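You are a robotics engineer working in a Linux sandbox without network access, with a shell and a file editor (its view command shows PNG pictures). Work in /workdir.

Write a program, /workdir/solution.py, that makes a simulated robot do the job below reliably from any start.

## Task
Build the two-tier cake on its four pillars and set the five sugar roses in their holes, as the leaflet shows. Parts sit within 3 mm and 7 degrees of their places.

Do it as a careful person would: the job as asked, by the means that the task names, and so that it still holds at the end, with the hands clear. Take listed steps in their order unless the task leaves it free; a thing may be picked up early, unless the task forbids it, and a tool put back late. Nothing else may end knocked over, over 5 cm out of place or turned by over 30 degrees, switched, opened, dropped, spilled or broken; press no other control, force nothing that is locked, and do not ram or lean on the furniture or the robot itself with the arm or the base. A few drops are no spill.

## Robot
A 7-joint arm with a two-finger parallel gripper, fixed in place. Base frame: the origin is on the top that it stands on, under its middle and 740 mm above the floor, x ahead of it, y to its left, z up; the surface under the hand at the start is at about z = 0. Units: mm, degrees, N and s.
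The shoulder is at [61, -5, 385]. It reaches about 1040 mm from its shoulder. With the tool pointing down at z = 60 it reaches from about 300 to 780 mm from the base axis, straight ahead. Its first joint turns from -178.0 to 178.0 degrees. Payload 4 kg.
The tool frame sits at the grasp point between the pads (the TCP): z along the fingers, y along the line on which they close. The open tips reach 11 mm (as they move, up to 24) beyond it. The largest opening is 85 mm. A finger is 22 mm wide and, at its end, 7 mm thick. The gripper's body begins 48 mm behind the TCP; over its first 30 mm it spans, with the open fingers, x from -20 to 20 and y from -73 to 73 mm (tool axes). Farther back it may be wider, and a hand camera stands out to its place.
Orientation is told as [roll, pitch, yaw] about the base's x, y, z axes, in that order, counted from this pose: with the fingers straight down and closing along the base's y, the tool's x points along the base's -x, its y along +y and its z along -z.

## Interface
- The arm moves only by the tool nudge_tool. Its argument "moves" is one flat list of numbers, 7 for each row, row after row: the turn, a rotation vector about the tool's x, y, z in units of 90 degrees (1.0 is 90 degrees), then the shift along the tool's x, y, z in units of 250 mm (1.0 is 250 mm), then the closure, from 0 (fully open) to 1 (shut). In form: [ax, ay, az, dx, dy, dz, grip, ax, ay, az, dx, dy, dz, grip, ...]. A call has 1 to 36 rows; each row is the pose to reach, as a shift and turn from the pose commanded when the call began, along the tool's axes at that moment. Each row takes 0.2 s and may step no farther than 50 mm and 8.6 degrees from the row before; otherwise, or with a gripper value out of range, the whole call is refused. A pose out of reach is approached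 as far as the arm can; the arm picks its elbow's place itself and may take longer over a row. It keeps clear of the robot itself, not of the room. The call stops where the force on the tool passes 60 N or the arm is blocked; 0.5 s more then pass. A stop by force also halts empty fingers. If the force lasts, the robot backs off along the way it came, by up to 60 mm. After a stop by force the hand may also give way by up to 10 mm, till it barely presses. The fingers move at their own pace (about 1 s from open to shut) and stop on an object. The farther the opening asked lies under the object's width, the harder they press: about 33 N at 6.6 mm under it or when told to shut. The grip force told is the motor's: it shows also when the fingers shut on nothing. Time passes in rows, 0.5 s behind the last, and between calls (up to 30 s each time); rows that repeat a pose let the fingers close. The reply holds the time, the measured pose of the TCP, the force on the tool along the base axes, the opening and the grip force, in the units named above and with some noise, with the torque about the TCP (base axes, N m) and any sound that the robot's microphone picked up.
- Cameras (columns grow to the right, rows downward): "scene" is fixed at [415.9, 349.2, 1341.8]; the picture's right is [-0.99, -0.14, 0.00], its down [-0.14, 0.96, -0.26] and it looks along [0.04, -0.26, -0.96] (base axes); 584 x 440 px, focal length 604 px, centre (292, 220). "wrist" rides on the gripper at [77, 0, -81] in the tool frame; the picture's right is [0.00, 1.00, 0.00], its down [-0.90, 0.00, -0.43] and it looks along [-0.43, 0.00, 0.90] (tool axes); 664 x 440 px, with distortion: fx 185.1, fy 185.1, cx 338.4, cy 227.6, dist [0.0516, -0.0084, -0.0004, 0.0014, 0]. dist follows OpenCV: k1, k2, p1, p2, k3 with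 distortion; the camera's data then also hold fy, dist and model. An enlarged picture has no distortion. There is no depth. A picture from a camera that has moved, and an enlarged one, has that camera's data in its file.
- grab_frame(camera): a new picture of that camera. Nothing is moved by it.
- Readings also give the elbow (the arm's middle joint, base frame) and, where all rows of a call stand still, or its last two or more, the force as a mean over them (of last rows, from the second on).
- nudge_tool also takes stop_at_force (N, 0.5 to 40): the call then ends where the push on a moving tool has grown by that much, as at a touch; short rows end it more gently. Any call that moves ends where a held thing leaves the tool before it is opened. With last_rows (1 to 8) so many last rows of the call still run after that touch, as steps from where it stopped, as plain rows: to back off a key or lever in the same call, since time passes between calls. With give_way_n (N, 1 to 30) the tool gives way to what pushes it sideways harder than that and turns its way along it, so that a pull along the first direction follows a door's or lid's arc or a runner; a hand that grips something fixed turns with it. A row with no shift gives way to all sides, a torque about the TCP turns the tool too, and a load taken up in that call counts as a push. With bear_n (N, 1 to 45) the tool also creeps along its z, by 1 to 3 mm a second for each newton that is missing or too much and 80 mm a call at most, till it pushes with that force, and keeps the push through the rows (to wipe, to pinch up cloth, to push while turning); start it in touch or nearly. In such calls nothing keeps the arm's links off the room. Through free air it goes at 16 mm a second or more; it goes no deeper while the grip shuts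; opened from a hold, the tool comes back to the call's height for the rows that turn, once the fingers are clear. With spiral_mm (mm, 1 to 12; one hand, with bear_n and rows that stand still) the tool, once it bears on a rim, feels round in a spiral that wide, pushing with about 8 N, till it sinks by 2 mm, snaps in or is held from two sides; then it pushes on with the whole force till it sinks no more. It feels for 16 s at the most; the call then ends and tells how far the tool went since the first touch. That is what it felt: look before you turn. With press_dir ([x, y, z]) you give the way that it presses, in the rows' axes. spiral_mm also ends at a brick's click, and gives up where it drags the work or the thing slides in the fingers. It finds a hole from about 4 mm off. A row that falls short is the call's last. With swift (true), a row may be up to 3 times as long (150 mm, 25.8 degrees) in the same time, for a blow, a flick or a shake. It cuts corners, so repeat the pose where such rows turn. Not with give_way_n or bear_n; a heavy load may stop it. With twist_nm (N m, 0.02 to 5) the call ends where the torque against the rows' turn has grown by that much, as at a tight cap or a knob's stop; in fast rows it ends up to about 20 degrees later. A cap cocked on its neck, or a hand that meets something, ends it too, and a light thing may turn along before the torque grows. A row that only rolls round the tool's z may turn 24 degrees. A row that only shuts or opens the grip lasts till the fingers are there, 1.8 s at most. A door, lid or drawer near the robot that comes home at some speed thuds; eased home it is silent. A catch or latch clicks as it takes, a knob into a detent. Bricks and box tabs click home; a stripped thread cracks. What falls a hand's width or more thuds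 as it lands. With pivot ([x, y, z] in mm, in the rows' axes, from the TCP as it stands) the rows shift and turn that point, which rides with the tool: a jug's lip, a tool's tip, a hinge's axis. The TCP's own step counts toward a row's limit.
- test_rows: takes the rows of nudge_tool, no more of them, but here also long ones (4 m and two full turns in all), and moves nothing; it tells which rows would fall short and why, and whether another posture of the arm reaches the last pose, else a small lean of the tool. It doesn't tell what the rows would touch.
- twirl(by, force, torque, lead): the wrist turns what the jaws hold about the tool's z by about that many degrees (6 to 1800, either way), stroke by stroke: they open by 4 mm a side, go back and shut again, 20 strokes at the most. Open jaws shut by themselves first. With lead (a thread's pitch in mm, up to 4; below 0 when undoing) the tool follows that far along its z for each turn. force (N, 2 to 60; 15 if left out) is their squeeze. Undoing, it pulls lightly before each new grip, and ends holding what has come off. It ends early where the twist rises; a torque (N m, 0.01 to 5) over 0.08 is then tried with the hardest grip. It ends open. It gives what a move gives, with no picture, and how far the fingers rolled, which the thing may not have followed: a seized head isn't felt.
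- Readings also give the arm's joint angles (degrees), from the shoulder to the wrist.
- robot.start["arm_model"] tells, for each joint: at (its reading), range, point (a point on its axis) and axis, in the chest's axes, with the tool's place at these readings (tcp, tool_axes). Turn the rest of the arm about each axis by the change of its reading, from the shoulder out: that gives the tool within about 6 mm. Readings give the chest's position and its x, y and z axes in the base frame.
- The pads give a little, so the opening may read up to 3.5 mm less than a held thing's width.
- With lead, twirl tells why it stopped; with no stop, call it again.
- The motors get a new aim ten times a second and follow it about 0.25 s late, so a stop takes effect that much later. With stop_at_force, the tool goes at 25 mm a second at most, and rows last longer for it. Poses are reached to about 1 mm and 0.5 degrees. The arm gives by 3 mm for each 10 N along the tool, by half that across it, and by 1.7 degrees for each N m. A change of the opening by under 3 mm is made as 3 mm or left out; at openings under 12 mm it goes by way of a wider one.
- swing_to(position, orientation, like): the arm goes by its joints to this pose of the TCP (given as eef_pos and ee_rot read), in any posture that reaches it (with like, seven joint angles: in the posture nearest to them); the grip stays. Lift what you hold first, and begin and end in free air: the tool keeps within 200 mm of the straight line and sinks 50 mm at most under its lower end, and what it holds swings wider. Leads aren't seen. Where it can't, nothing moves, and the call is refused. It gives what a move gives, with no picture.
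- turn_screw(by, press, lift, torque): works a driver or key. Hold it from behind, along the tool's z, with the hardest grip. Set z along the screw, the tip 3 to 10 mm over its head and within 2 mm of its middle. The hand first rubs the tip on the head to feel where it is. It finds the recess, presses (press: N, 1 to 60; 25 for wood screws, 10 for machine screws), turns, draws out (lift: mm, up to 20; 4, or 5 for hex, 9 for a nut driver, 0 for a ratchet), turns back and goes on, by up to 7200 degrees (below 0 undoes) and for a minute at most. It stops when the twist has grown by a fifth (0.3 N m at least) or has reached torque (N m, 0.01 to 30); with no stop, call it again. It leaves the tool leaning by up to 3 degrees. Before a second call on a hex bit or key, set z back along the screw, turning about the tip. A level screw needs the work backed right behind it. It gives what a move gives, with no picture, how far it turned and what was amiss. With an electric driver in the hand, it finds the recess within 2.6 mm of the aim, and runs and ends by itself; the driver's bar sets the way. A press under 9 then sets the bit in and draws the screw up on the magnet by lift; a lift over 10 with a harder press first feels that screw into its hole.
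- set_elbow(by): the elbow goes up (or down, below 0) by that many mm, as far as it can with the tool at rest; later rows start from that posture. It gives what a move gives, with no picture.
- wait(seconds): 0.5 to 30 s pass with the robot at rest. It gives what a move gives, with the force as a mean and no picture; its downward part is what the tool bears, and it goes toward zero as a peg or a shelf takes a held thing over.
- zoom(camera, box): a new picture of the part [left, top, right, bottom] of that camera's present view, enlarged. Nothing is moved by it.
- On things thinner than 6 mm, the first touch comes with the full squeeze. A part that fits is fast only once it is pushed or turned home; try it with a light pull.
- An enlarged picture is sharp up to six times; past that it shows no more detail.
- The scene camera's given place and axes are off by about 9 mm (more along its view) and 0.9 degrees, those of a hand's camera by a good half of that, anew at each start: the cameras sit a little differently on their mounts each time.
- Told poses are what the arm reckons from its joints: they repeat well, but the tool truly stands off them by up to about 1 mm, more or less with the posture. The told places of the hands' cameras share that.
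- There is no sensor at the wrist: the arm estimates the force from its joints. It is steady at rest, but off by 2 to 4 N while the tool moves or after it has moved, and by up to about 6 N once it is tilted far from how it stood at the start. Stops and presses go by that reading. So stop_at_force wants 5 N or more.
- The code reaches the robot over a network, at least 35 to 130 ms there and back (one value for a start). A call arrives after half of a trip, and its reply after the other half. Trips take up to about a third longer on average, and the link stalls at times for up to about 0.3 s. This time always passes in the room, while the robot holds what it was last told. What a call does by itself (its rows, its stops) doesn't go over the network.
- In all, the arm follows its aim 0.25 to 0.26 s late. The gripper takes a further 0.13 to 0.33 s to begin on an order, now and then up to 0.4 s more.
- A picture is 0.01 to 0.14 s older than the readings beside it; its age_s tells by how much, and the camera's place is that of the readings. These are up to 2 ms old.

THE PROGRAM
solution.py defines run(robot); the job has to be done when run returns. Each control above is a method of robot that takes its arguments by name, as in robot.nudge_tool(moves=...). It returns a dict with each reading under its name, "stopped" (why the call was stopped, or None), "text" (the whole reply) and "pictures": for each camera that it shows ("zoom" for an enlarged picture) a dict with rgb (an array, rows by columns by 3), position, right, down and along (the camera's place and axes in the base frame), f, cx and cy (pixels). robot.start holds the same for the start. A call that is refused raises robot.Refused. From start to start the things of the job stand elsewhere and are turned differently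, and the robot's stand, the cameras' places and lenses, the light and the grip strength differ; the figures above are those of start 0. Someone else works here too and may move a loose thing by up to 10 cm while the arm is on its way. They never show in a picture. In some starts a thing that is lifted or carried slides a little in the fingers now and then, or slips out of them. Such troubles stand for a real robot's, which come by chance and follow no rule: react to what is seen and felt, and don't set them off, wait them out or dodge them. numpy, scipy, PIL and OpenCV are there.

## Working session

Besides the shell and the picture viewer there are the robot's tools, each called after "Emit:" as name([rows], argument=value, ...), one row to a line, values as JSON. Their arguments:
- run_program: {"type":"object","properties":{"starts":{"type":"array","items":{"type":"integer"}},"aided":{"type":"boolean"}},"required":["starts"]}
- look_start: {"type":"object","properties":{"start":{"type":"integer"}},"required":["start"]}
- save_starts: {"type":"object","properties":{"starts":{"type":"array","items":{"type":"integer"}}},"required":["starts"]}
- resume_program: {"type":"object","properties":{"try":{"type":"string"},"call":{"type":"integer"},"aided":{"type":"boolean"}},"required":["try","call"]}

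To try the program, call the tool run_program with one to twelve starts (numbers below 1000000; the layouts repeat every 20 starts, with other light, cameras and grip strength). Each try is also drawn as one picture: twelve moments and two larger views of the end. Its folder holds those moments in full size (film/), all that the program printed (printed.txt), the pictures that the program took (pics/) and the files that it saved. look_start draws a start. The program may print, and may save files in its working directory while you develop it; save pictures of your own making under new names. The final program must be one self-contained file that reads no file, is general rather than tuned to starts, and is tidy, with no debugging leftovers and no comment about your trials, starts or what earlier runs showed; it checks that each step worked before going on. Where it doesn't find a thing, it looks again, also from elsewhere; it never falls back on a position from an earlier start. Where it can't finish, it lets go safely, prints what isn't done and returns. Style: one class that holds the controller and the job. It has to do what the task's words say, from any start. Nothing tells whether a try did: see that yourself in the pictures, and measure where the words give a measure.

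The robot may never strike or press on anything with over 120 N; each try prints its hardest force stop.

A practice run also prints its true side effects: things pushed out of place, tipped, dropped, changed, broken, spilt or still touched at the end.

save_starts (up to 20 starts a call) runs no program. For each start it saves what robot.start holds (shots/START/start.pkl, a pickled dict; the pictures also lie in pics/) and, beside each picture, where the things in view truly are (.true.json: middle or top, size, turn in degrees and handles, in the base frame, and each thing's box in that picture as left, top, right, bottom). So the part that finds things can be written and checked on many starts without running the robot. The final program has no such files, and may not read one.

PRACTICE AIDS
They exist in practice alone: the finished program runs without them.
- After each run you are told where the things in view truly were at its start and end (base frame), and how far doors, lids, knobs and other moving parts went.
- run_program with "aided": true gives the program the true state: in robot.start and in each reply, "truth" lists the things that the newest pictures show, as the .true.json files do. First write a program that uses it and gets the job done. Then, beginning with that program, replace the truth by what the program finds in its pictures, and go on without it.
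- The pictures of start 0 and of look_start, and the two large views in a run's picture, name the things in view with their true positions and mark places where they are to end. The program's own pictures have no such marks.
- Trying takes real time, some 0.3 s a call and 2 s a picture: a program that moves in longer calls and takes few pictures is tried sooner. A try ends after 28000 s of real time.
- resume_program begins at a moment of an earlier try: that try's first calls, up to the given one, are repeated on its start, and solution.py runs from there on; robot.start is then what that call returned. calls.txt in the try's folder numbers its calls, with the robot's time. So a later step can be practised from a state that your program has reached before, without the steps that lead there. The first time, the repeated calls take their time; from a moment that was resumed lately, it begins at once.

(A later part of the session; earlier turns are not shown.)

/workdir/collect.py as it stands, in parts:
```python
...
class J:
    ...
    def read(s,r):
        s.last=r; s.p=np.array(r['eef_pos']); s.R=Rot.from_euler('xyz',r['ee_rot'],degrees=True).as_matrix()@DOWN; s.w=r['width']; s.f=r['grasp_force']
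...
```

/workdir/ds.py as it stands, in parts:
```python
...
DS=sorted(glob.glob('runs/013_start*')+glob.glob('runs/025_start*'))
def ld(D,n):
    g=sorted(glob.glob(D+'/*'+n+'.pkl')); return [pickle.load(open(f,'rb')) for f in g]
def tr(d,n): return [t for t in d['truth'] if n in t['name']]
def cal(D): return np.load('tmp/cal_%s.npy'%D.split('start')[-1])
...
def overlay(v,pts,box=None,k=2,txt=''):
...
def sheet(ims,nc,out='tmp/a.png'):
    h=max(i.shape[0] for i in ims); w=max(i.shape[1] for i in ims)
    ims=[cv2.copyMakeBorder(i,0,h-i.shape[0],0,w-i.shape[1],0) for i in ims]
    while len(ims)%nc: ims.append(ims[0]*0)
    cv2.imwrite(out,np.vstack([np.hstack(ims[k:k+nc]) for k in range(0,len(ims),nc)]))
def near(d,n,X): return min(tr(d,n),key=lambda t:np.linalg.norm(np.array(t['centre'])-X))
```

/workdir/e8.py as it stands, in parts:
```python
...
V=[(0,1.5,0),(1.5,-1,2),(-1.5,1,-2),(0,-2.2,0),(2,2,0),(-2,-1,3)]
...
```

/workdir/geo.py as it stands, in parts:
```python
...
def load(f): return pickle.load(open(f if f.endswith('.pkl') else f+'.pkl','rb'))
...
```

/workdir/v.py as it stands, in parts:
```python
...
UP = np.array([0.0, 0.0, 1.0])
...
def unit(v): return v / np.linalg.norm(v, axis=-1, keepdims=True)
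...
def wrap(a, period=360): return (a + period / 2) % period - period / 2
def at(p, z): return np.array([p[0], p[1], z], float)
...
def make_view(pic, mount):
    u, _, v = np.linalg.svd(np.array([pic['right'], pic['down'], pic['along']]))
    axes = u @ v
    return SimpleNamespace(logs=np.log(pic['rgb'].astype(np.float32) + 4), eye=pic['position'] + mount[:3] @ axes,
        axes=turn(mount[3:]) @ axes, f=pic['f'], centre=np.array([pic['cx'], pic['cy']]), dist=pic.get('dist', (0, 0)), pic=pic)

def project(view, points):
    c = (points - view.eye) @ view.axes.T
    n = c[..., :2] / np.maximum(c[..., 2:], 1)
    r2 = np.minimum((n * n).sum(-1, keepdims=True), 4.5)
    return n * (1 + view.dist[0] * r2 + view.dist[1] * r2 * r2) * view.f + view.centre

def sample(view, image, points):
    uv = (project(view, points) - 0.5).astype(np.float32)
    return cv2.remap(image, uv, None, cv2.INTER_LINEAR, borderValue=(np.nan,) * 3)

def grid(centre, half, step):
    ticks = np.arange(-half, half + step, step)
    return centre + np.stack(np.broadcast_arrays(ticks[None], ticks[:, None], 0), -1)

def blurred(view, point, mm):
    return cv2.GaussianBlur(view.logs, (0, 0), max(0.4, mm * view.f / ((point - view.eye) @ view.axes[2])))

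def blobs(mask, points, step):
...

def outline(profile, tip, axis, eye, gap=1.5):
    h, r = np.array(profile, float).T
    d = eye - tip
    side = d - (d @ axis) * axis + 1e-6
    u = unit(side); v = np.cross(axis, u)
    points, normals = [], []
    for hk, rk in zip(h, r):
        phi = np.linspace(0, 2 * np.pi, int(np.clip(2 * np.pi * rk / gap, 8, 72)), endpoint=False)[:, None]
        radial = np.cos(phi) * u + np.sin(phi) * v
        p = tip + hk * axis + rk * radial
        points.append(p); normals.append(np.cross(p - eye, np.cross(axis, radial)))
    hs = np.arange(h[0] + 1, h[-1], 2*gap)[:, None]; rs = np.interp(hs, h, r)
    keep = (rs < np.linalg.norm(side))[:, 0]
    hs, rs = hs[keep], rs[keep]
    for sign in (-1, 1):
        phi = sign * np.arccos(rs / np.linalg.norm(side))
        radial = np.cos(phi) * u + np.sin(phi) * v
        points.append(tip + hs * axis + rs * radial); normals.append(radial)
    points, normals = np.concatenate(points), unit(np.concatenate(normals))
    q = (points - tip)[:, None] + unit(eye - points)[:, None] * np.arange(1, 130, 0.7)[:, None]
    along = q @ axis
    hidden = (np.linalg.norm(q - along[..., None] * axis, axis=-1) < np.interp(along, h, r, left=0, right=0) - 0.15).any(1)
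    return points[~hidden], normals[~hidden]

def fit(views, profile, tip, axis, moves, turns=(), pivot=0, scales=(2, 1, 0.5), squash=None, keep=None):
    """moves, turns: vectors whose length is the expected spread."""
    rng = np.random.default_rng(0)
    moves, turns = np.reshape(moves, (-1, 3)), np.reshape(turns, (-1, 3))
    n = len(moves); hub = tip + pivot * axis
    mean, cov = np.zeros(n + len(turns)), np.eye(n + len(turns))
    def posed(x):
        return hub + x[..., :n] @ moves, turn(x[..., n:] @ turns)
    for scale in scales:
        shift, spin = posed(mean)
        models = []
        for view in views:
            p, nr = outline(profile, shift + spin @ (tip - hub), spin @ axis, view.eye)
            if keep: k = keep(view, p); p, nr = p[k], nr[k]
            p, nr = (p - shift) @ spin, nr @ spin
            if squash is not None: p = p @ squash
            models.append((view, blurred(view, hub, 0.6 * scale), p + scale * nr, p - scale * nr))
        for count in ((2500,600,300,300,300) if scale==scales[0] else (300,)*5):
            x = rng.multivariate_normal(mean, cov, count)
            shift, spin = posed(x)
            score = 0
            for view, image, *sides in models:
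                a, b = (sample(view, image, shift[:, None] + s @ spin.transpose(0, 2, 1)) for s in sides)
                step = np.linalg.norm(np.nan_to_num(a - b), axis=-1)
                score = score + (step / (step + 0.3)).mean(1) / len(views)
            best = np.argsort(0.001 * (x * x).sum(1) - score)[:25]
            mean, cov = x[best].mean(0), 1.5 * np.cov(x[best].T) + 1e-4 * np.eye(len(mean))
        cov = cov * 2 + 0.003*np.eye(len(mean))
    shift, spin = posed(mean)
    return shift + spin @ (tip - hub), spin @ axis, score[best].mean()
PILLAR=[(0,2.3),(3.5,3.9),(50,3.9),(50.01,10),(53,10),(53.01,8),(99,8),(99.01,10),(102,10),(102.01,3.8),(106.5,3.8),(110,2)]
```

```bash
cd /workdir && cat >> v.py <<'E'

def find_roses(view, centre, half):
    step = 0.7
    points = grid(centre, half, step)
    r, g, b = np.moveaxis(np.nan_to_num(sample(view, blurred(view, centre, 0.8), points)), -1, 0)
    tint = r + b - 2 * g
    roses = []
    for mask in (tint > 0.65, (tint < -0.6) & (r - g > 0.12)):
        mask = cv2.morphologyEx(mask.astype(np.uint8), cv2.MORPH_CLOSE, np.ones((5, 5)))
        mask = cv2.morphologyEx(mask, cv2.MORPH_OPEN, np.ones((5, 5)))
        for blob in blobs(mask, points, step):
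            if 15 < blob.short and blob.long < min(56, 1.7 * blob.short) and blob.size > 0.85 * blob.short:
                rg, gb = (np.median(c[blob.box][blob.inside]) for c in (r - g, g - b))
                blob.colour = 'yellow' if gb > rg else 'pink' if rg + gb < 0.58 * (rg - gb) + 0.15 else 'red'
                blob.rg,blob.gb=rg,gb
                roses.append(blob)
    return roses
E
cat > d6.py <<'E'
from v import *
from ds import *
import collections
S=collections.defaultdict(list); C=collections.defaultdict(list)
for D in DS:
    x=cal(D)
    for n in ['survey','r0row','r2row','r0pre','r1pre','r2pre','r3pre','r4pre','r3set','r3over']:
        dd=ld(D,n)
        if not dd: continue
        d=dd[0]; v=make_view(d['pic'],x[:6]); z=97+1 if n[2:] in('set','over') else 49
        c=at(d['p'],z); Rs=find_roses(v,c,330 if n=='survey' else 160)
        T=[t for t in tr(d,'sugar rose') if abs(t['centre'][2]+10-z)<8]
        used=set()
        for b in Rs:
            t=min(T,key=lambda t:np.linalg.norm((t['centre']-b.centre)[:2])); e=(b.centre-t['centre'])[:2]
            if np.linalg.norm(e)>12: print(D[-2:],n,'extra',b.colour,b.centre-d['p'],round(b.short),round(b.long)); continue
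            used.add(id(t)); C[t['name']].append([b.rg,b.gb,(b.rg+b.gb)/(b.rg-b.gb)])
            if b.colour not in t['name']: print(D[-2:],n,'colour',b.colour,t['name'],b.rg,b.gb)
            if 'pre' in n and np.linalg.norm((b.centre-d['p'])[:2])>15: continue
            ray=unit(b.centre-v.eye); rad=unit(ray[:2]); e=e-(x[6:8]-tr(ld(D,'cal')[0],'large')[0]['centre'][:2])
            S[n[2:],b.colour].append([e@rad,e[0]*rad[1]-e[1]*rad[0],b.short,b.long])
        if n in('survey','r0row','r2row'):
            for t in T:
                if id(t) not in used: print(D[-2:],n,'missed',t['name'],project(v,np.array(t['centre'])+10*UP))
for k in sorted(S): print(k,len(S[k]),np.mean(S[k],0),np.std(S[k],0))
for k in C: print(k,np.min(C[k],0),np.max(C[k],0))
E
python d6.py
```

```text
t0 survey extra red [ -79.68 -281.97 -291.4 ] 15 21
t0 r0row missed pink sugar rose [337.2  -24.36]
t0 r3over colour red pink sugar rose 1.3386755 -0.20705247
t0 r3over colour red pink sugar rose 1.3112806 -0.2120204
11 r0row missed pink sugar rose [326.08 -26.68]
11 r3over colour red pink sugar rose 1.3482591 -0.20071971
11 r3over colour red pink sugar rose 1.2503418 -0.20000982
t3 survey extra red [  66.75 -318.31 -290.9 ] 20 28
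t3 r0row missed pink sugar rose [331.42 -15.14]
t3 r3over colour red pink sugar rose 1.1558049 -0.21099234
t3 r3over colour red pink sugar rose 1.2151908 -0.21670818
21 r0row missed pink sugar rose [317.01  -8.5 ]
21 r3over extra yellow [   8.62   78.09 -103.3 ] 41 55
22 survey extra red [   5.31 -313.25 -291.3 ] 16 20
22 survey extra red [ 113.31 -254.26 -291.3 ] 19 27
22 r0row missed pink sugar rose [317.7  -25.91]
24 survey extra red [  95.62 -312.82 -291.2 ] 21 29
24 r3over extra yellow [   0.13   81.16 -104.5 ] 38 53
25 survey extra red [ -55.27 -272.37 -290.7 ] 20 24
25 r0row missed pink sugar rose [329.53   2.38]
25 r3over colour red pink sugar rose 1.2919178 -0.18665338
25 r3over colour red pink sugar rose 1.192518 -0.17211676
25 r3over extra yellow [  -0.84   78.94 -103.8 ] 43 53
26 survey extra red [  91.3  -299.36 -290.6 ] 17 22
26 survey extra red [ -26.64 -229.57 -290.6 ] 17 19
26 survey colour red pink sugar rose 1.3690736 -0.23020196
26 survey missed pink sugar rose [636.29 -12.71]
26 r0row colour red pink sugar rose 1.3044875 -0.24356246
26 r0row missed pink sugar rose [337.39  -6.56]
26 r3over colour red pink sugar rose 1.2894742 -0.16096157
26 r3over colour red pink sugar rose 1.303968 -0.1859228
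28 survey extra red [  -5.21 -250.99 -291.  ] 22 24
28 survey colour red pink sugar rose 1.0484344 -0.14725971
28 r0row colour red pink sugar rose 1.2115793 -0.20580769
28 r0row missed pink sugar rose [330.46 -15.34]
28 r1pre colour red pink sugar rose 1.3256816 -0.25091624
28 r3over colour red pink sugar rose 1.2755961 -0.1465702
28 r3over colour red pink sugar rose 1.0995743 -0.11725187
28 r3over extra yellow [   9.61   84.9  -104.1 ] 33 46
29 survey extra red [   3.03 -273.96 -290.9 ] 22 25
29 r0row missed pink sugar rose [345.06  -9.16]
39 survey extra red [ 116.96 -265.1  -290.7 ] 15 22
39 survey extra red [ 267.9  -117.08 -290.7 ] 22 29
39 r0row missed pink sugar rose [338.98 -33.9 ]
('over', 'pink') 10 [ 2.74  0.13 25.1  30.19] [0.61 1.62 3.24 1.32]
('over', 'red') 12 [ 3.07 -0.07 24.89 29.59] [0.67 1.28 1.49 0.96]
('over', 'yellow') 8 [ 4.24  0.23 23.6  31.02] [2.15 0.55 2.4  1.46]
('pre', 'pink') 21 [ 2.42 -0.38 28.23 29.08] [0.34 0.33 0.21 0.22]
('pre', 'red') 10 [ 5.53 -0.24 38.78 39.6 ] [1.04 0.46 3.54 3.71]
('pre', 'yellow') 22 [ 3.01 -0.3  28.37 29.63] [0.5  0.47 0.68 0.34]
('row', 'pink') 10 [ 1.97 -0.44 26.79 28.06] [1.34 0.87 0.96 0.38]
('row', 'red') 24 [ 3.08 -0.47 37.03 37.77] [0.48 0.4  3.12 3.05]
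('row', 'yellow') 44 [ 2.08 -0.52 27.21 29.89] [1.42 0.62 1.25 1.63]
('rvey', 'pink') 19 [ 3.28  0.36 25.85 29.44] [1.25 0.89 0.61 0.58]
('rvey', 'red') 13 [ 6.17  0.33 34.77 38.07] [1.9  0.81 3.59 3.72]
('rvey', 'yellow') 22 [ 3.17  0.52 26.61 31.08] [1.37 0.87 1.35 1.78]
('set', 'yellow') 19 [ 4.45  0.39 22.22 29.13] [1.67 0.74 2.68 3.12]
pink sugar rose [ 1.   -0.4   0.49] [ 1.37 -0.12  0.81]
red sugar rose [ 1.42 -0.17  0.85] [2.19 0.01 1.01]
yellow sugar rose [ 0.35  1.37 -2.38] [ 0.6   1.89 -1.49]
```

```bash
cd /workdir && cat > d7.py <<'E'
from v import *
from ds import *
ROSE=np.array([(0,0.6),(4,2.2),(18,2.2),(18.01,7),(21,12),(25,13.7),(31,12.5),(38,6)])
RED=np.array([(h if h<18.1 else 18+(h-18)*1.35,r if h<=18 else r*1.33) for h,r in ROSE])
ims=[]
for D in [DS[0],DS[6]]:
    x=cal(D)
    for n in ['r0held','r2held','r3hover','r4held','r2pre']:
        d=ld(D,n)[0]; v=make_view(d['pic'],x[:6]); t=near(d,'sugar rose',d['p']-UP*(25 if 'pre' not in n else 65)); c=np.array(t['centre'])+UP*0.5
        P=RED if 'red' in t['name'] else ROSE
        print(n,d['R'].T@(c-UP*P[-1,0]/2-d['p']),t['tilt'])
        ims.append(overlay(v,outline(P,c-UP*P[-1,0]/2,UP,v.eye)[0],(380,500),1.6))
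sheet(ims,5)
E
python d7.py
```

```text
r0held [-0.98  0.26 43.6 ] 0
r2held [-0.8   0.06 43.7 ] 0
r3hover [ 0.97 -0.51 42.7 ] 0
r4held [-0.24  0.26 47.1 ] 0
r2pre [-0.09 -0.4  83.9 ] 0
r0held [-0.21  0.29 44.3 ] 0
r2held [ 0.12  0.16 43.3 ] 0
r3hover [-0.62 -0.02 43.4 ] 0
r4held [-0.7   0.15 46.  ] 0
r2pre [ 0.98  0.28 83.4 ] 0
```

View /workdir/tmp/a.png

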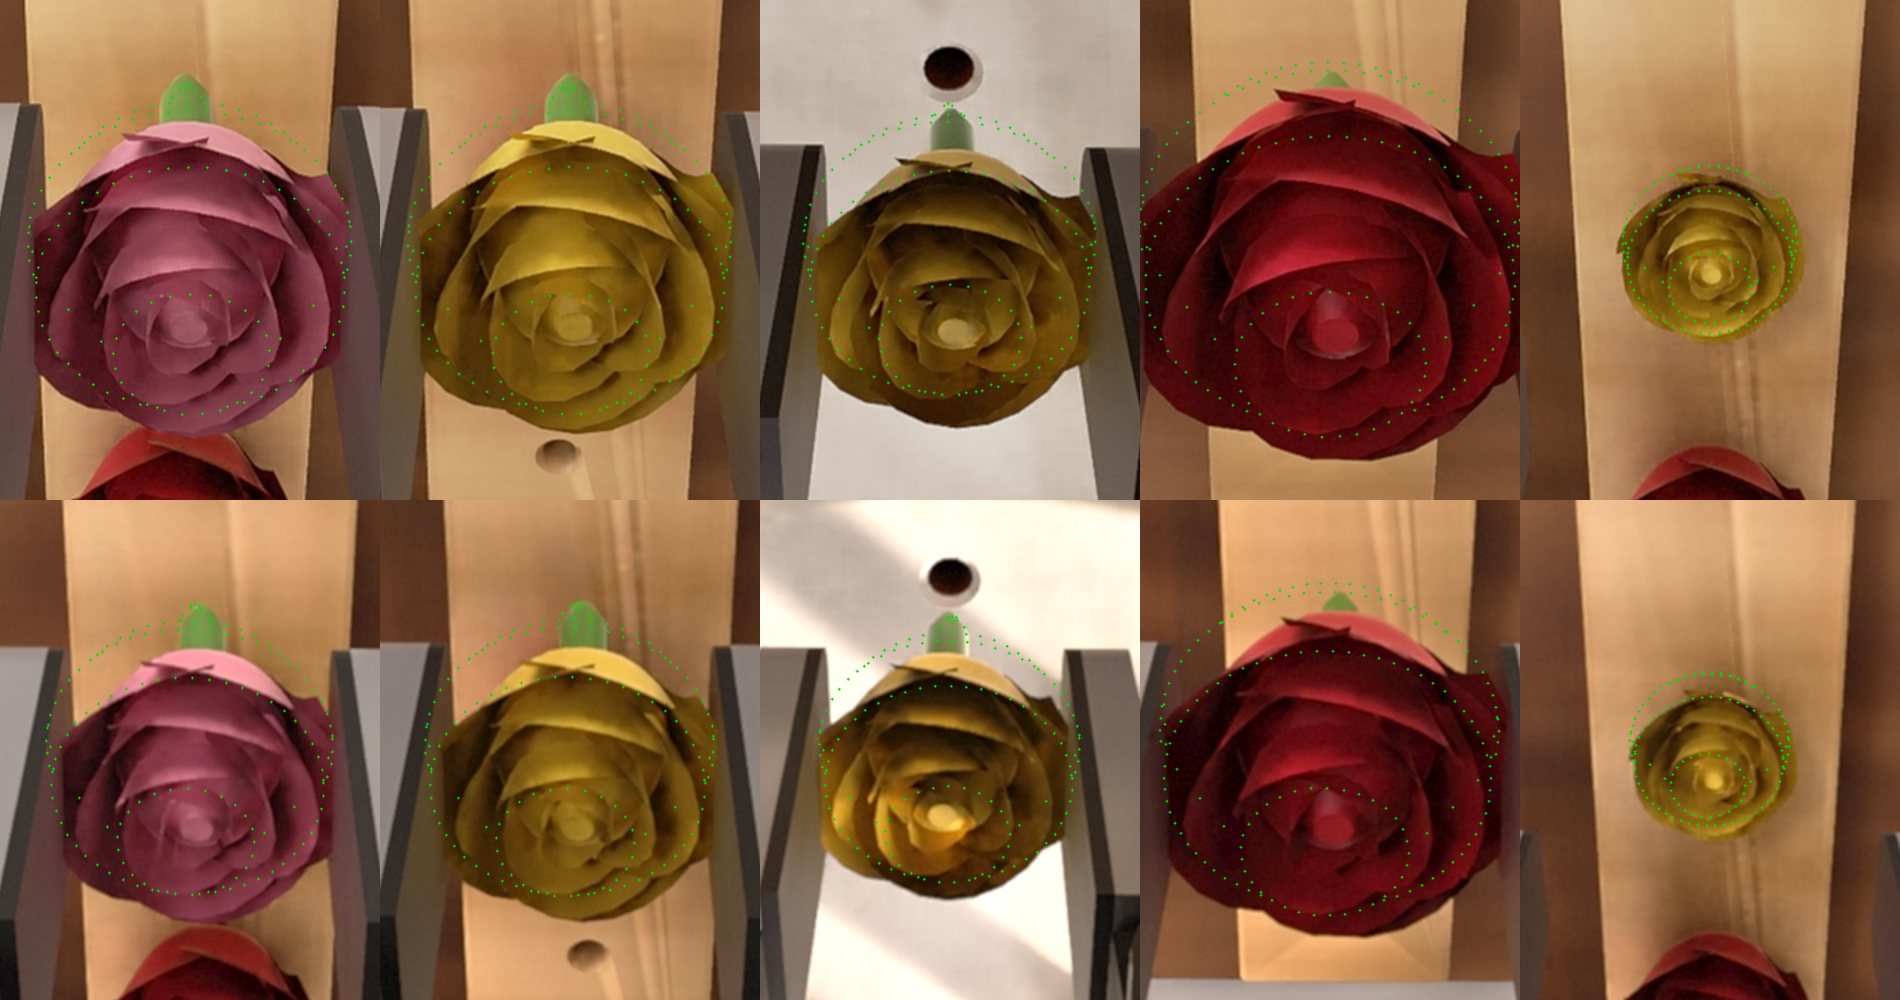

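```bash
cd /workdir && python - <<'E'
s=open('v.py').read()
s=s.replace("def outline(profile, tip, axis, eye, gap=1.5):","def outline(profile, tip, axis, eye, gap=1.5, bare=False):")
s=s.replace("np.arange(1, 130, 0.7)","np.arange(-40 if bare else 1, 130, 0.7)")
s=s.replace("squash=None, keep=None):","squash=None, keep=None, bare=False, stress=0):")
s=s.replace("spin @ axis, view.eye)","spin @ axis, view.eye, bare=bare)")
s=s.replace("models.append((view, blurred(view, hub, 0.6 * scale), p","image=blurred(view, hub, 0.6 * scale)\n            if bare: image=image-image.mean(-1,keepdims=True)\n            w=1+stress*np.exp(-np.linalg.norm(p+hub-tip,axis=1)/8)\n            models.append((view, image, w/w.sum(), p")
s=s.replace("for view, image, *sides","for view, image, w, *sides").replace("(step / (step + 0.3)).mean(1)","(step / (step + 0.3)) @ w")
open('v.py','w').write(s)
E
cat > d8.py <<'E'
from v import *
from ds import *
def prof(q): 
    a,b,c,d,e,f,g,h=q
    return [(0,a),(b,c),(18,c),(18.01,d),(e,f),(g,h)]
for names,q in [(['r0held','r2hover','r1pre','r3held'],[0.6,4,2.5,5,25,11.5,34,13.7]),(['r4held','r4pre','r4hover'],[0.6,4,2.5,6,27,15,40,18])]:
  q=np.array(q,float); V=[]
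  for D in DS[:4]+DS[5:10]:
    x=cal(D)
    for n in names:
        d=ld(D,n)[0]; v=make_view(d['pic'],x[:6]); t=near(d,'sugar rose',d['p']-UP*(25 if 'pre' not in n else 65)); c=np.array(t['centre'])+x[6:9]-at(tr(ld(D,'cal')[0],'large')[0]['centre'],86)
        im=blurred(v,c,0.6); V.append([v,c-t['size'][2]/2*UP,UP,im-im.mean(-1,keepdims=True)])
  def sc(q):
    t=0
    for v,tip,ax,im in V:
        p,n=outline(prof(q),tip,ax,v.eye,bare=True); s=np.linalg.norm(np.nan_to_num(sample(v,im,(p+n)[None])-sample(v,im,(p-n)[None])),axis=-1); t+=(s/(s+0.3)).mean()
    return t/len(V)
  for it in range(2):
    for i in range(4,len(q)):
        ds=np.array([-1,-.5,0,.5,1])*(2 if i in(1,4,6) else 1); s=[sc(q+d*np.eye(len(q))[i]) for d in ds]; q[i]+=ds[np.argmax(s)]
    print(q,max(s))
  rng=np.random.default_rng(0); E=[]
  for v,tip,ax,_ in V:
    a,b,s=fit([v],prof(q),tip+rng.normal(0,1.5,3),ax,np.eye(3)*2,np.eye(3)[:2]*3,q[6]-4,scales=(1.5,0.8),bare=True,stress=3)
    r=unit((tip-v.eye)*[1,1,0]); B=np.array([r,np.cross(UP,r),UP]); E.append([*(B@(a-tip)),*np.degrees(B@b)[:2],s])
  E=np.array(E).reshape(9,len(names),-1); print(E.mean(0),E.std(0),sep='\n')
E
time python d8.py
```

```text
[ 0.6  4.   2.5  5.  27.  11.5 32.  13.7] 0.6343483
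[ 0.6  4.   2.5  5.  28.  11.5 32.  13.7] 0.63573265
[[-0.31 -0.02  0.44 -0.49  0.9   0.56]
 [ 1.96 -0.78 -0.93 -2.33  1.98  0.64]
 [ 1.8  -0.84 -0.44 -2.39  2.45  0.62]
 [-0.5  -0.16  0.38 -0.83  0.68  0.66]]
[[0.49 0.44 0.37 0.26 0.21 0.01]
 [3.65 1.43 1.41 4.03 2.82 0.04]
 [0.59 0.47 0.45 0.95 0.83 0.01]
 [0.46 0.43 0.44 0.27 0.41 0.01]]
[ 0.6  4.   2.5  6.  28.  15.  38.  18.5] 0.6157472
[ 0.6  4.   2.5  6.  27.  14.5 37.  19. ] 0.622376
[[ 3.46 -2.45 -1.86 -3.47  4.38  0.64]
 [-0.76 -0.42 -0.3   2.15  1.14  0.71]
 [ 2.64 -1.31 -1.12 -3.29  2.55  0.59]]
[[0.83 1.19 0.39 0.71 1.34 0.01]
 [0.85 0.42 0.63 1.12 0.36 0.02]
 [0.94 0.61 1.03 0.73 1.05 0.03]]
real	0m13.039s
user	0m12.729s
sys	0m0.558s
```

```bash
cd /workdir && cat > d9.py <<'E'
from v import *
from ds import *
def rose_rays(view, head, axis):
    sight=unit(head-view.eye); out=unit(np.cross(sight,np.cross(sight,axis))); side=np.cross(sight,out)
    ticks=np.arange(-36,36,0.25); points=head+ticks[:,None,None]*out+ticks[None,:,None]*side
    r,g,b=np.moveaxis(np.nan_to_num(sample(view,blurred(view,head,0.3),points)),-1,0)
    tint=r+b-2*g
    green=cv2.morphologyEx(((g-r>0.1)&(g-b>0.25)).astype(np.uint8),cv2.MORPH_OPEN,np.ones((3,3)))>0
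    m=((tint>0.45)|(tint<-0.5))&(r-g>0.12)
    m=cv2.morphologyEx(m.astype(np.uint8),cv2.MORPH_CLOSE,np.ones((7,7)))
    p=points[green]; tip=None
    if len(p)>15:
        reach=(p-head)@unit(p.mean(0)-head); tip=p[reach>reach.max()-0.7].mean(0)
    return tip,m,len(p)
ims=[]
for n in ['r0held','r0hover','r2held','r3hover','r4held','r4hover']:
  E=[]
  for D in DS:
    x=cal(D); dd=ld(D,n)
    if not dd: continue
    d=dd[0]; v=make_view(d['pic'],x[:6]); R=d['R']; z=47 if '4' in n else 44
    tip,m,k=rose_rays(v,d['p']+R@[0,0,11],UP)
    if tip is None: print(n,D,'none'); continue
    e=R.T@(v.eye-d['p']); u=R.T@(tip-v.eye); q=e+u*(z-e[2])/u[2]; E.append([*q[:2],k])
    if D in (DS[0],DS[6],DS[8]): ims.append(cv2.cvtColor(m*255,cv2.COLOR_GRAY2BGR))
  print(n,np.mean(E,0),np.std(E,0),np.min(E,0))
sheet(ims,6)
E
time python d9.py
```

```text
r0held [ -1.33   0.17 153.45] [ 0.85  0.65 25.43] [ -2.91  -0.85 112.  ]
r0hover runs/013_start11 none
r0hover runs/025_start25 none
r0hover [-1.55  0.04 87.44] [ 1.08  0.43 45.57] [-2.79 -0.5  30.  ]
r2held [ -1.59   0.33 163.55] [ 0.83  0.49 25.85] [ -3.28  -0.47 125.  ]
r3hover [ -1.75  -0.41 112.18] [ 1.31  0.52 53.11] [-4.2  -1.18 30.  ]
r4held runs/013_start0 none
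r4held runs/013_start11 none
r4held runs/013_start3 none
r4held runs/025_start21 none
r4held runs/025_start25 none
r4held [-0.92  0.12 30.5 ] [ 0.79  0.42 11.19] [-2.03 -0.41 18.  ]
r4hover runs/013_start0 none
r4hover runs/013_start11 none
r4hover runs/013_start3 none
r4hover runs/025_start21 none
r4hover runs/025_start25 none
r4hover runs/025_start26 none
r4hover runs/025_start28 none
r4hover [-1.33  0.44 32.5 ] [0.04 0.17 7.5 ] [-1.37  0.26 25.  ]
real	0m1.113s
user	0m1.062s
sys	0m0.200s
```

View /workdir/tmp/a.png

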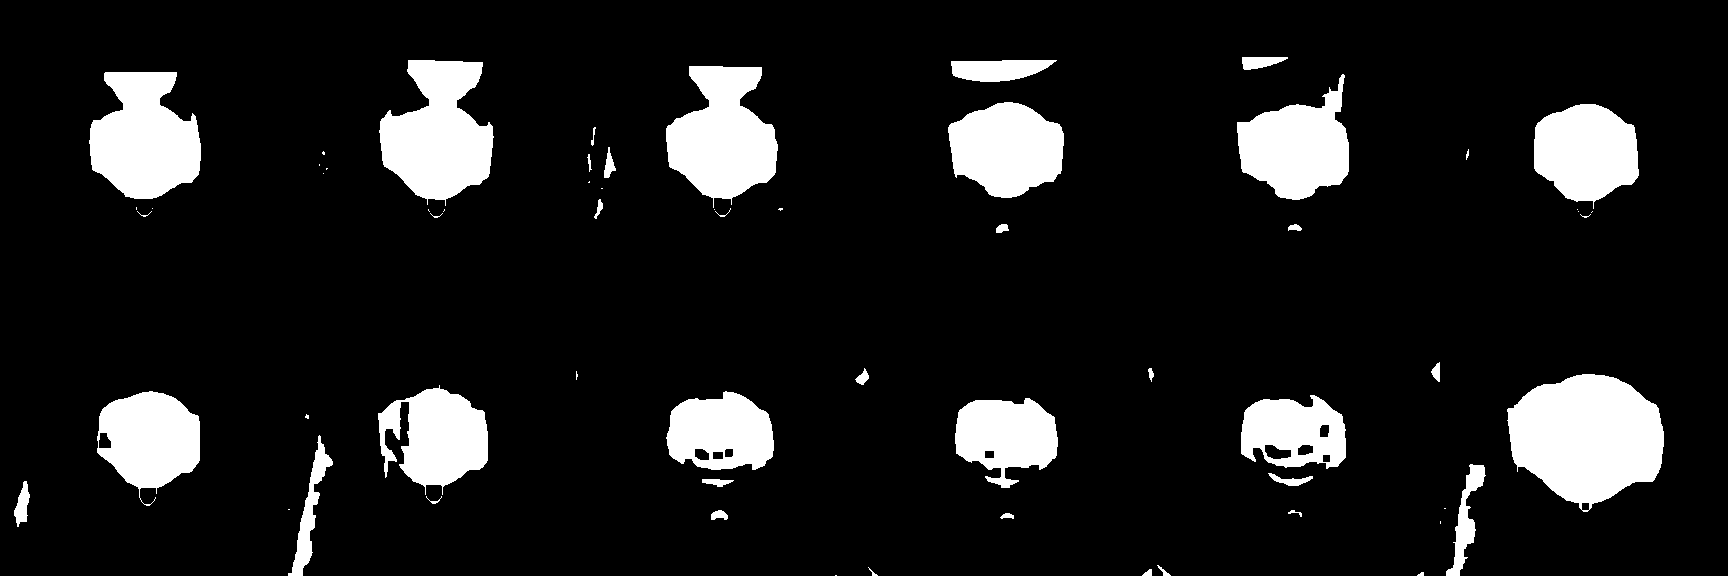

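```bash
cd /workdir && grep -h -E "rel|STOP|LOST|MOVED|shifted| set " runs/013_start*/printed.txt runs/025_start*/printed.txt | cut -c1-170 | head -60; tail -15 runs/025_start21/printed.txt | cut -c1-300
```

```text
p0 w 17.3 32.3 rel [ 0. -0. 26.] [ 0.  0. 25.] [ 1. -1. 26.] 0
   set [-0. -0.  4.] 0 68.5
p1 w 17.3 31.7 rel [-0.  0. 26.] [-1.  0. 26.] [-0. -0. 26.] 1
   set [-1. -0.  4.] 0 101.0
p2 w 17.3 32.5 rel [-0.  0. 25.] [-1.  0. 25.] [-1.  0. 25.] 0
   set [-0.  0.  4.] 0 130.2
p3 w 17.3 31.8 rel [-1. -1. 26.] [-0.  0. 26.] [ 0. -1. 26.] 0
   set [-1.  0.  4.] 0 163.0
r0 w 26.4 33.2 rel [-1.  0. 24.] [-1.  0. 25.] [ 0.  1. 24.] 0
   set [-0.  0.  0.] 0 195.4
r1 w 26.4 32.9 rel [-0. -0. 25.] [-0.  0. 24.] [ 0.  0. 24.] 0
   set [ 0. -0.  0.] 0 225.7
r2 w 26.4 33.0 rel [-1.  0. 25.] [-1.  0. 25.] [ 0.  1. 25.] 0
   set [-1. -1.  0.] 0 254.5
r3 w 26.4 33.1 rel [ 0. -0. 25.] [ 1.  0. 25.] [ 1. -0. 25.] 0
   set [-0.  1.  0.] 0 286.9
  set [ -2.  16. 168.] 2 152.0 95.0
r4 w 35.5 32.9 rel [ 0.  0. 25.] [-0.  0. 25.] [ 1. -0. 25.] 0
   set [ 1. -1.  2.] 2 367.8
p0 w 17.1 22.6 rel [-0. -1. 26.] [-1. -0. 26.] [-1. -0. 26.] 0
   set [-0.  0.  4.] 0 69.2
p1 w 17.1 21.8 rel [-0.  0. 26.] [-0.  0. 26.] [-1. -0. 26.] 1
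   set [-0.  1.  4.] 0 102.2
p2 w 17.1 21.9 rel [-0. -0. 26.] [ 0.  0. 26.] [ 0. -0. 26.] 2
   set [ 0. -1.  4.] 0 131.8
p3 w 17.1 22.6 rel [-0. -0. 26.] [ 0. -0. 26.] [-1.  0. 26.] 0
   set [ 1. -0.  4.] 0 165.7
r0 w 26.4 22.8 rel [-1.  0. 25.] [-0.  0. 25.] [-1.  0. 25.] 0
   set [-0.  0.  0.] 0 198.2
r1 w 26.4 22.3 rel [-1. -0. 24.] [-1. -0. 25.] [-1. -0. 24.] 0
   set [ 0. -0.  0.] 0 228.3
r2 w 25.5 23.1 rel [ 0.  0. 25.] [-0. -0. 25.] [-1. -0. 24.] 0
   set [-1.  0.  0.] 0 257.8
r3 w 26.4 22.4 rel [ 0.  1. 25.] [-1. -0. 24.] [-1.  0. 25.] 1
   set [ 1. -0.  0.] 0 291.3
  set [  0.   0. 169.] 0 -130.0 -130.0
r4 w 35.7 22.4 rel [-0. -1. 26.] [-0. -0. 25.] [-0. -0. 25.] 0
   set [0. 0. 3.] 0 373.0
p0 w 17.2 41.6 rel [ 0. -0. 26.] [ 0. -0. 26.] [-1.  0. 25.] 0
   set [ 0. -1.  4.] 0 69.5
p1 w 17.2 41.7 rel [-0.  0. 25.] [-0. -1. 26.] [-1. -1. 25.] 1
   set [-0.  0.  4.] 0 102.0
p2 w 17.2 41.5 rel [-0. -0. 26.] [-0.  0. 25.] [-1. -0. 25.] 1
   set [ 0. -0.  4.] 0 131.0
p3 w 17.2 41.2 rel [-0. -0. 26.] [-0.  0. 26.] [-1. -0. 26.] 0
   set [-0. -0.  4.] 0 164.0
r0 w 26.4 41.4 rel [ 0.  0. 25.] [ 0. -0. 25.] [-0. -1. 26.] 0
   set [-0.  0.  0.] 0 196.1
r1 w 26.4 41.7 rel [-0.  0. 25.] [-1. -0. 25.] [-1.  0. 24.] 1
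   set [ 0. -0.  0.] 0 225.8
r2 w 26.4 41.6 rel [-0.  0. 25.] [-0. -0. 26.] [-1. -1. 25.] 0
   set [0. 0. 0.] 0 254.3
r3 w 25.6 42.0 rel [-1. -0. 25.] [-0.  0. 25.] [-1. -0. 23.] 0
   set [-0. -0.  0.] 0 286.2
  set [  0.   1. 169.] 0 168.0 -11.0
r4 w 35.6 41.6 rel [-0.  1. 25.] [ 0.  0. 25.] [-0. -0. 24.] 0
   set [ 0. -1.  3.] 0 365.4
  set [  1.   1. 169.] 0 176.0 177.0
p1 w 17.1 33.1 rel [-1.  0. 27.] [-1. -0. 26.] [-0.  0. 27.] 2
r0 w 26.4 33.4 rel [-0. -1. 25.] [-1. -0. 25.] [-0.  0. 25.] 3
tier grip 71.2 6.4
  held 70.4 3.6 [-2. -1. -9.] 0 177.0
  over 70.4 3.3 [-2. -1. -9.] 0 177.0
  loose 76.8 2.6 [  2.   0. 169.] 0 176.0
  set [  1.   1. 169.] 0 176.0 177.0
```

```bash
cd /workdir && cat > d10.py <<'E'
from v import *
from ds import *
TIER=[(10,62),(14,62),(14.01,40),(20,40),(34,40),(57,40),(60,37),(60.01,3)]
ims=[]
for D in [DS[0],DS[5]]:
    x=cal(D)
    for n in ['stop','side','sheld','sset']:
        d=ld(D,n)[0]; v=make_view(d['pic'],x[:6]); t=tr(d,'small')[0]; c=np.array(t['centre'])+x[6:9]-at(tr(ld(D,'cal')[0],'large')[0]['centre'],86)
        print(n,t['centre'],t['tilt'],d['p'],d['w'])
        ims.append(overlay(v,outline(TIER,c-UP*30,UP,v.eye)[0],None,1.2))
sheet(ims,2)
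E
python d10.py
```

```text
stop [224.0, 30.0, 74.0] 0 [263.5  37.2 189.8] 85.2
side [224.0, 30.0, 74.0] 0 [256.8 160.6 104.7] 0.0
sheld [223.0, 30.0, 195.0] 0 [223.8  30.3 204.8] 69.6
sset [420.0, 60.0, 168.0] 2 [421.6  44.2 241.3] 85.2
stop [289.0, -17.0, 74.0] 0 [329.2 -19.7 190.5] 85.2
side [289.0, -17.0, 74.0] 0 [332.4 110.9 104.6] 0.0
sheld [288.0, -17.0, 195.0] 0 [288.5 -17.  204.9] 69.9
sset [509.0, 16.0, 169.0] 0 [511.   16.1 241. ] 85.2
```

View /workdir/tmp/a.png

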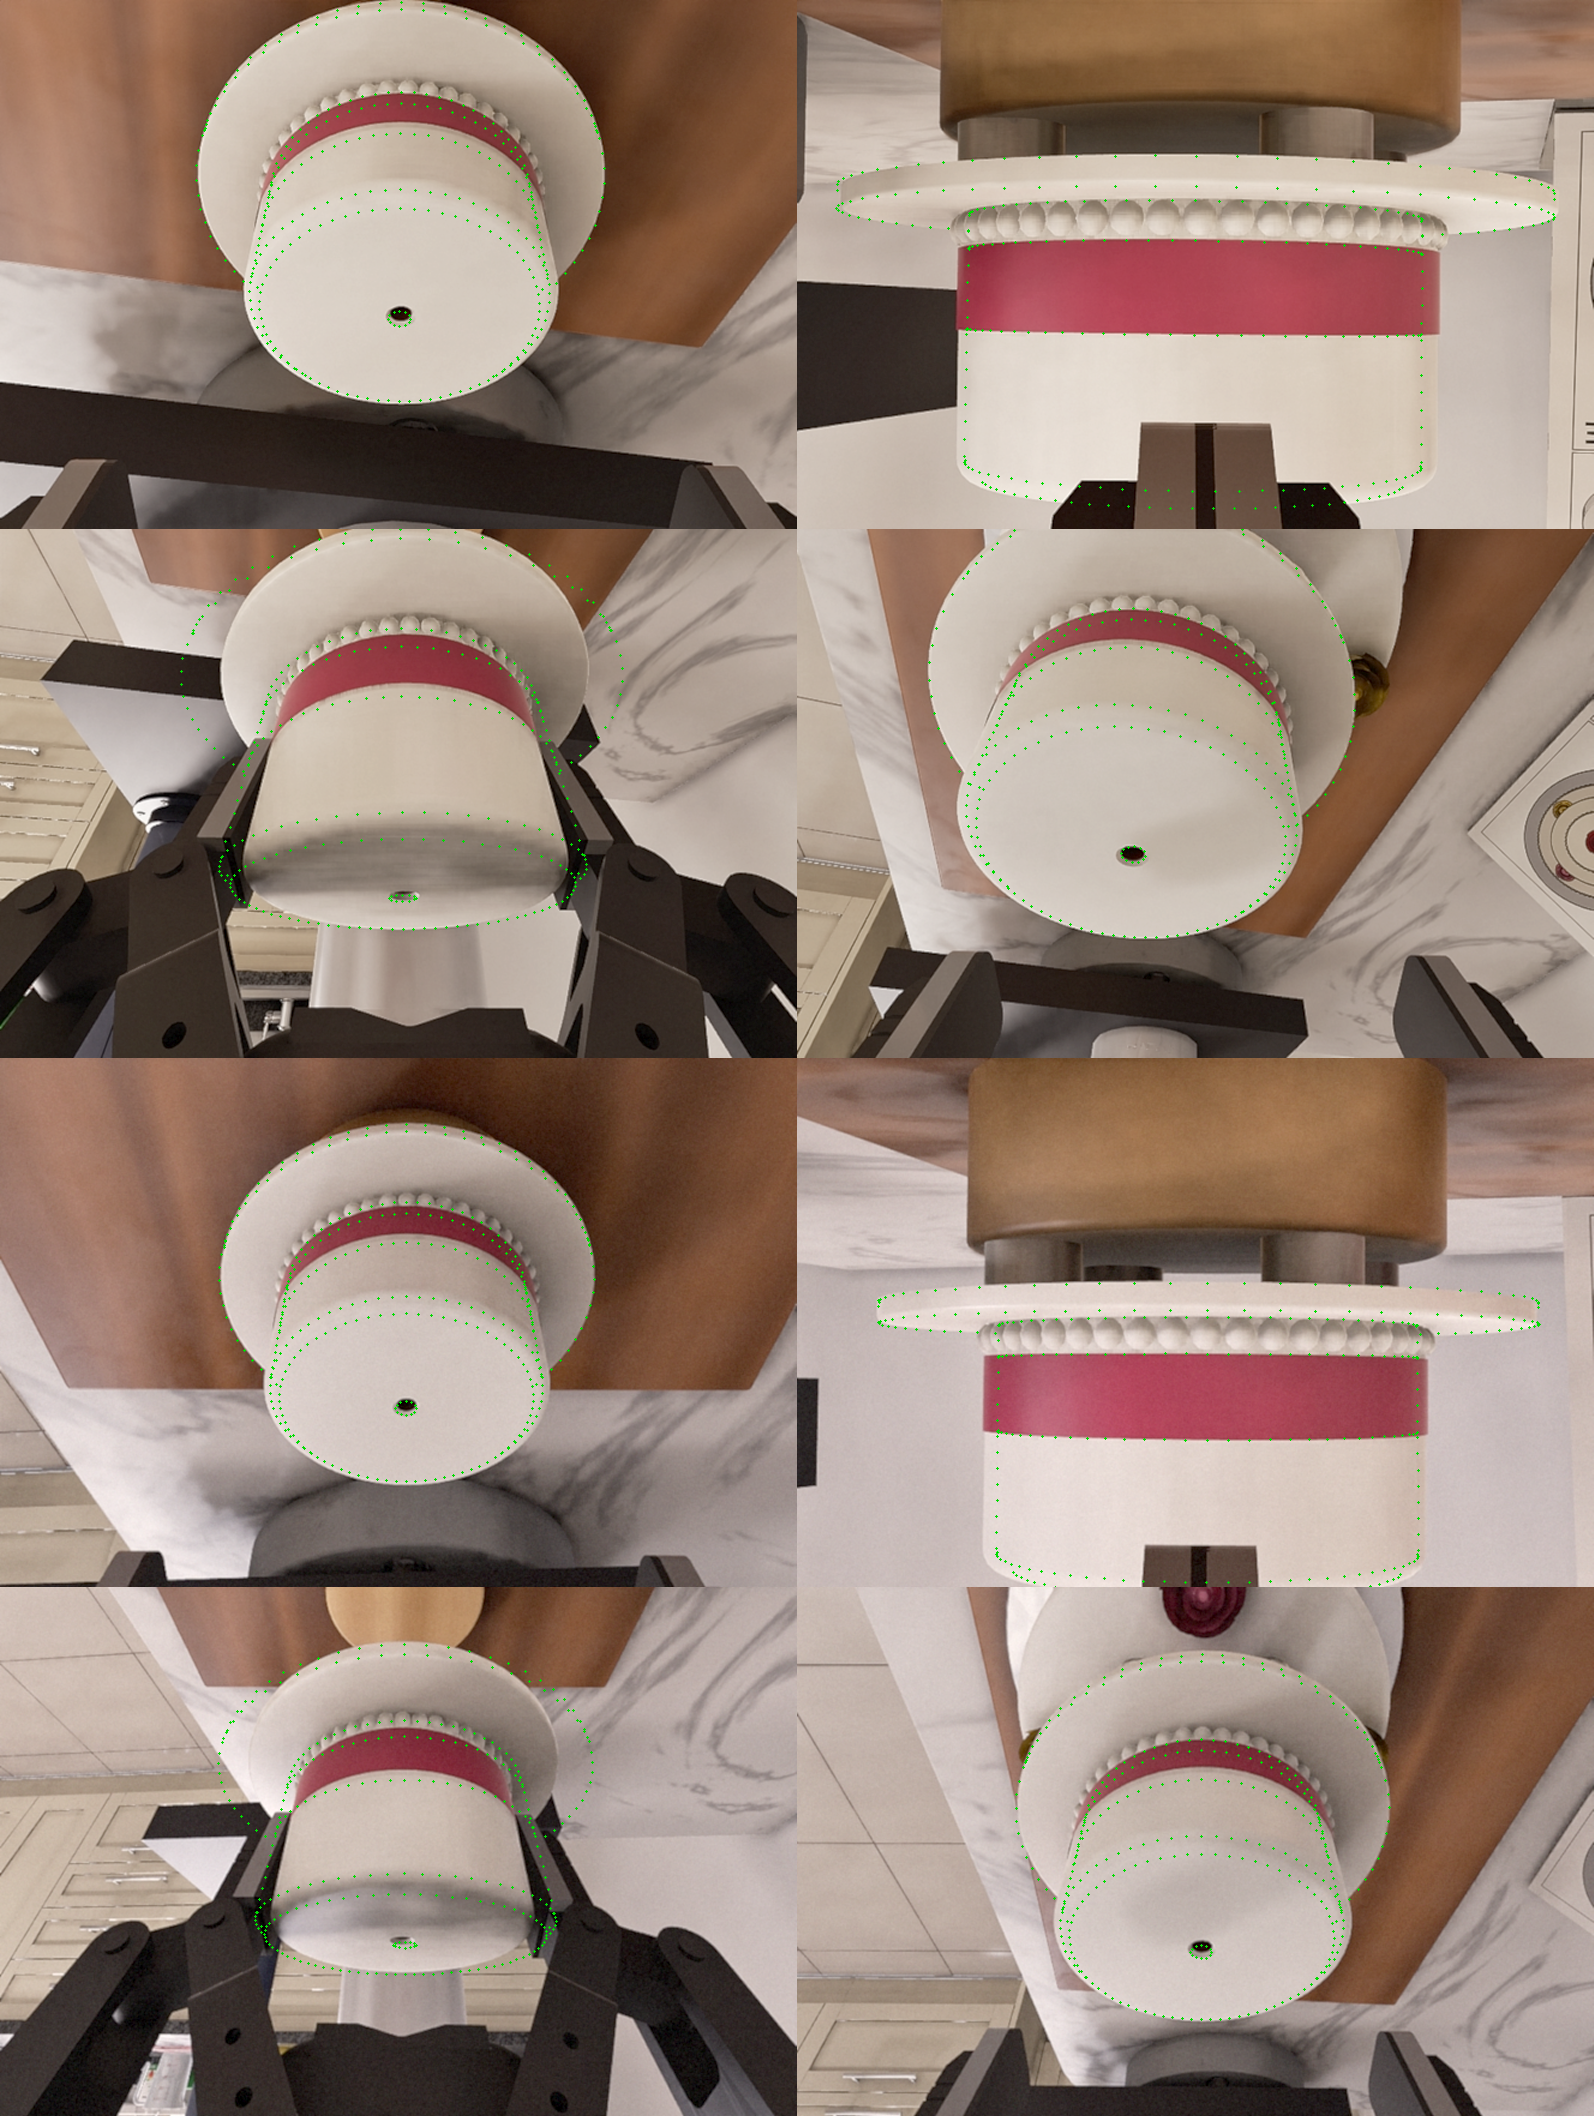

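```bash
cd /workdir && cat >> v.py <<'E'
TIER=[(10,62),(14,62),(14.01,42),(20.4,42.3),(34.2,42.3),(56,42),(60,38),(60.01,3)]
CAKE=[(0,98),(6,98),(6.01,80),(71,80),(75,76)]
def find_pillars(view, centre, half, axis=UP):
    logs=blurred(view,centre,1.2); white=2*logs[...,2]-logs[...,0]
    tips=grid(centre,half,2.5)
    side=unit(np.cross(axis,tips+80*axis-view.eye)+1e-6)
    steps=[]
    for h in (54,66,78,90,100):
        mid,left,right=(sample(view,white,tips+h*axis+k*side) for k in (0,-15,15))
        steps.append(np.clip(np.nan_to_num(mid-np.maximum(left,right)),-1,0.8)+0.05*np.nan_to_num(mid))
    score=cv2.GaussianBlur(np.mean(steps,0),(0,0),1.5)
    peaks=(score==cv2.dilate(score,np.ones((13,13))))&(score>0.55)
    return sorted(zip(score[peaks],tips[peaks]),key=lambda p:-p[0])
def find_board(view,centre):
    points=grid(at(centre,12),600,4)
    r,g,b=np.moveaxis(np.nan_to_num(sample(view,view.logs,points)),-1,0)
    brown=cv2.morphologyEx(((r-g>0.27)&(r-b>0.5)).astype(np.uint8),cv2.MORPH_OPEN,np.ones((3,3)))
    brown=cv2.morphologyEx(brown,cv2.MORPH_CLOSE,np.ones((5,5)))
    best=max(blobs(brown,points,4),key=lambda b:b.size,default=None)
    c,size,a=cv2.minAreaRect(points[best.box][best.inside][:,:2].astype(np.float32))
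    return np.array(c),sorted(size),a+90*(size[1]>size[0])
E
cat > d11.py <<'E'
from v import *
from ds import *
import json
for k in range(20):
    d=pickle.load(open('shots/%d/start.pkl'%k,'rb')); T=[t for t in (lambda j:j if isinstance(j,list) else j['things'])(json.load(open('shots/%d/pics/000_scene.true.json'%k))) if 'board' in t['name']][0]; out=[]
    for c in ['scene','wrist']:
        m,s,a=find_board(make_view(d['pictures'][c],np.zeros(6)),[400,0]); out+=[(m-T['centre'][:2]).round(),np.round(s),round(wrap(a-T['yaw'],180),1)]
    print(k,*out)
for D in DS:
    d=ld(D,'full')[0]; T=tr(d,'board')[0]; m,s,a=find_board(make_view(d['pic'],np.zeros(6)),d['p']); print(D[-2:],(m-T['centre'][:2]).round(),np.round(s),round(wrap(a-T['yaw'],180),1))
for D in DS:
    x=cal(D); off=x[6:8]-tr(ld(D,'cal')[0],'large')[0]['centre'][:2]
    for n in ['survey','p0row','p3row','p0pre','p2pre']:
        d=ld(D,n)[0]; v=make_view(d['pic'],x[:6]); out=[]
        for s,p in find_pillars(v,at(d['p'],18.5),{'s':300,'p':150}[n[0]] if 'pre' not in n else 20)[:6]:
            tip,ax,sc=fit([v],PILLAR,p,UP,np.eye(3)[:2]*4,scales=(2,1),keep=lambda v,p:p[:,2]>50)
            e=(tip[:2]-off-near(d,'cake pillar',tip)['centre'][:2]); out.append('%.2f/%.2f:%.1f'%(s,sc,np.linalg.norm(e)))
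        print(D[-2:],n,*out,end=' |')
    print()
E
time python d11.py
```

```text
0 [ 8. 48.] [324. 592.] -0.0 [61.  4.] [332. 476.] -1.0
1 [ -1. -15.] [340. 615.] -0.6 [26. -4.] [330. 539.] -0.4
2 [-2. 14.] [328. 598.] 0.2 [58.  6.] [342. 533.] -0.0Traceback (most recent call last):
  File "/workdir/d11.py", line 5, in <module>
    d=pickle.load(open('shots/%d/start.pkl'%k,'rb')); T=[t for t in (lambda j:j if isinstance(j,list) else j['things'])(json.load(open('shots/%d/pics/000_scene.true.json'%k))) if 'board' in t['name']][0]; out=[]
                                                        ~~~~~~~~~~~~~~~~~~~~~~~~~~~~~~~~~~~~~~~~~~~~~~~~~~~~~~~~~~~~~~~~~~~~~~~~~~~~~~~~~~~~~~~~~~~~~~~~~~~~~~~~~~~~~~~~~~~~~~~~~~~~~~~~~~~~~~~~~~~~~~~~^^^
IndexError: list index out of range

real	0m0.505s
user	0m0.574s
sys	0m0.085s
```

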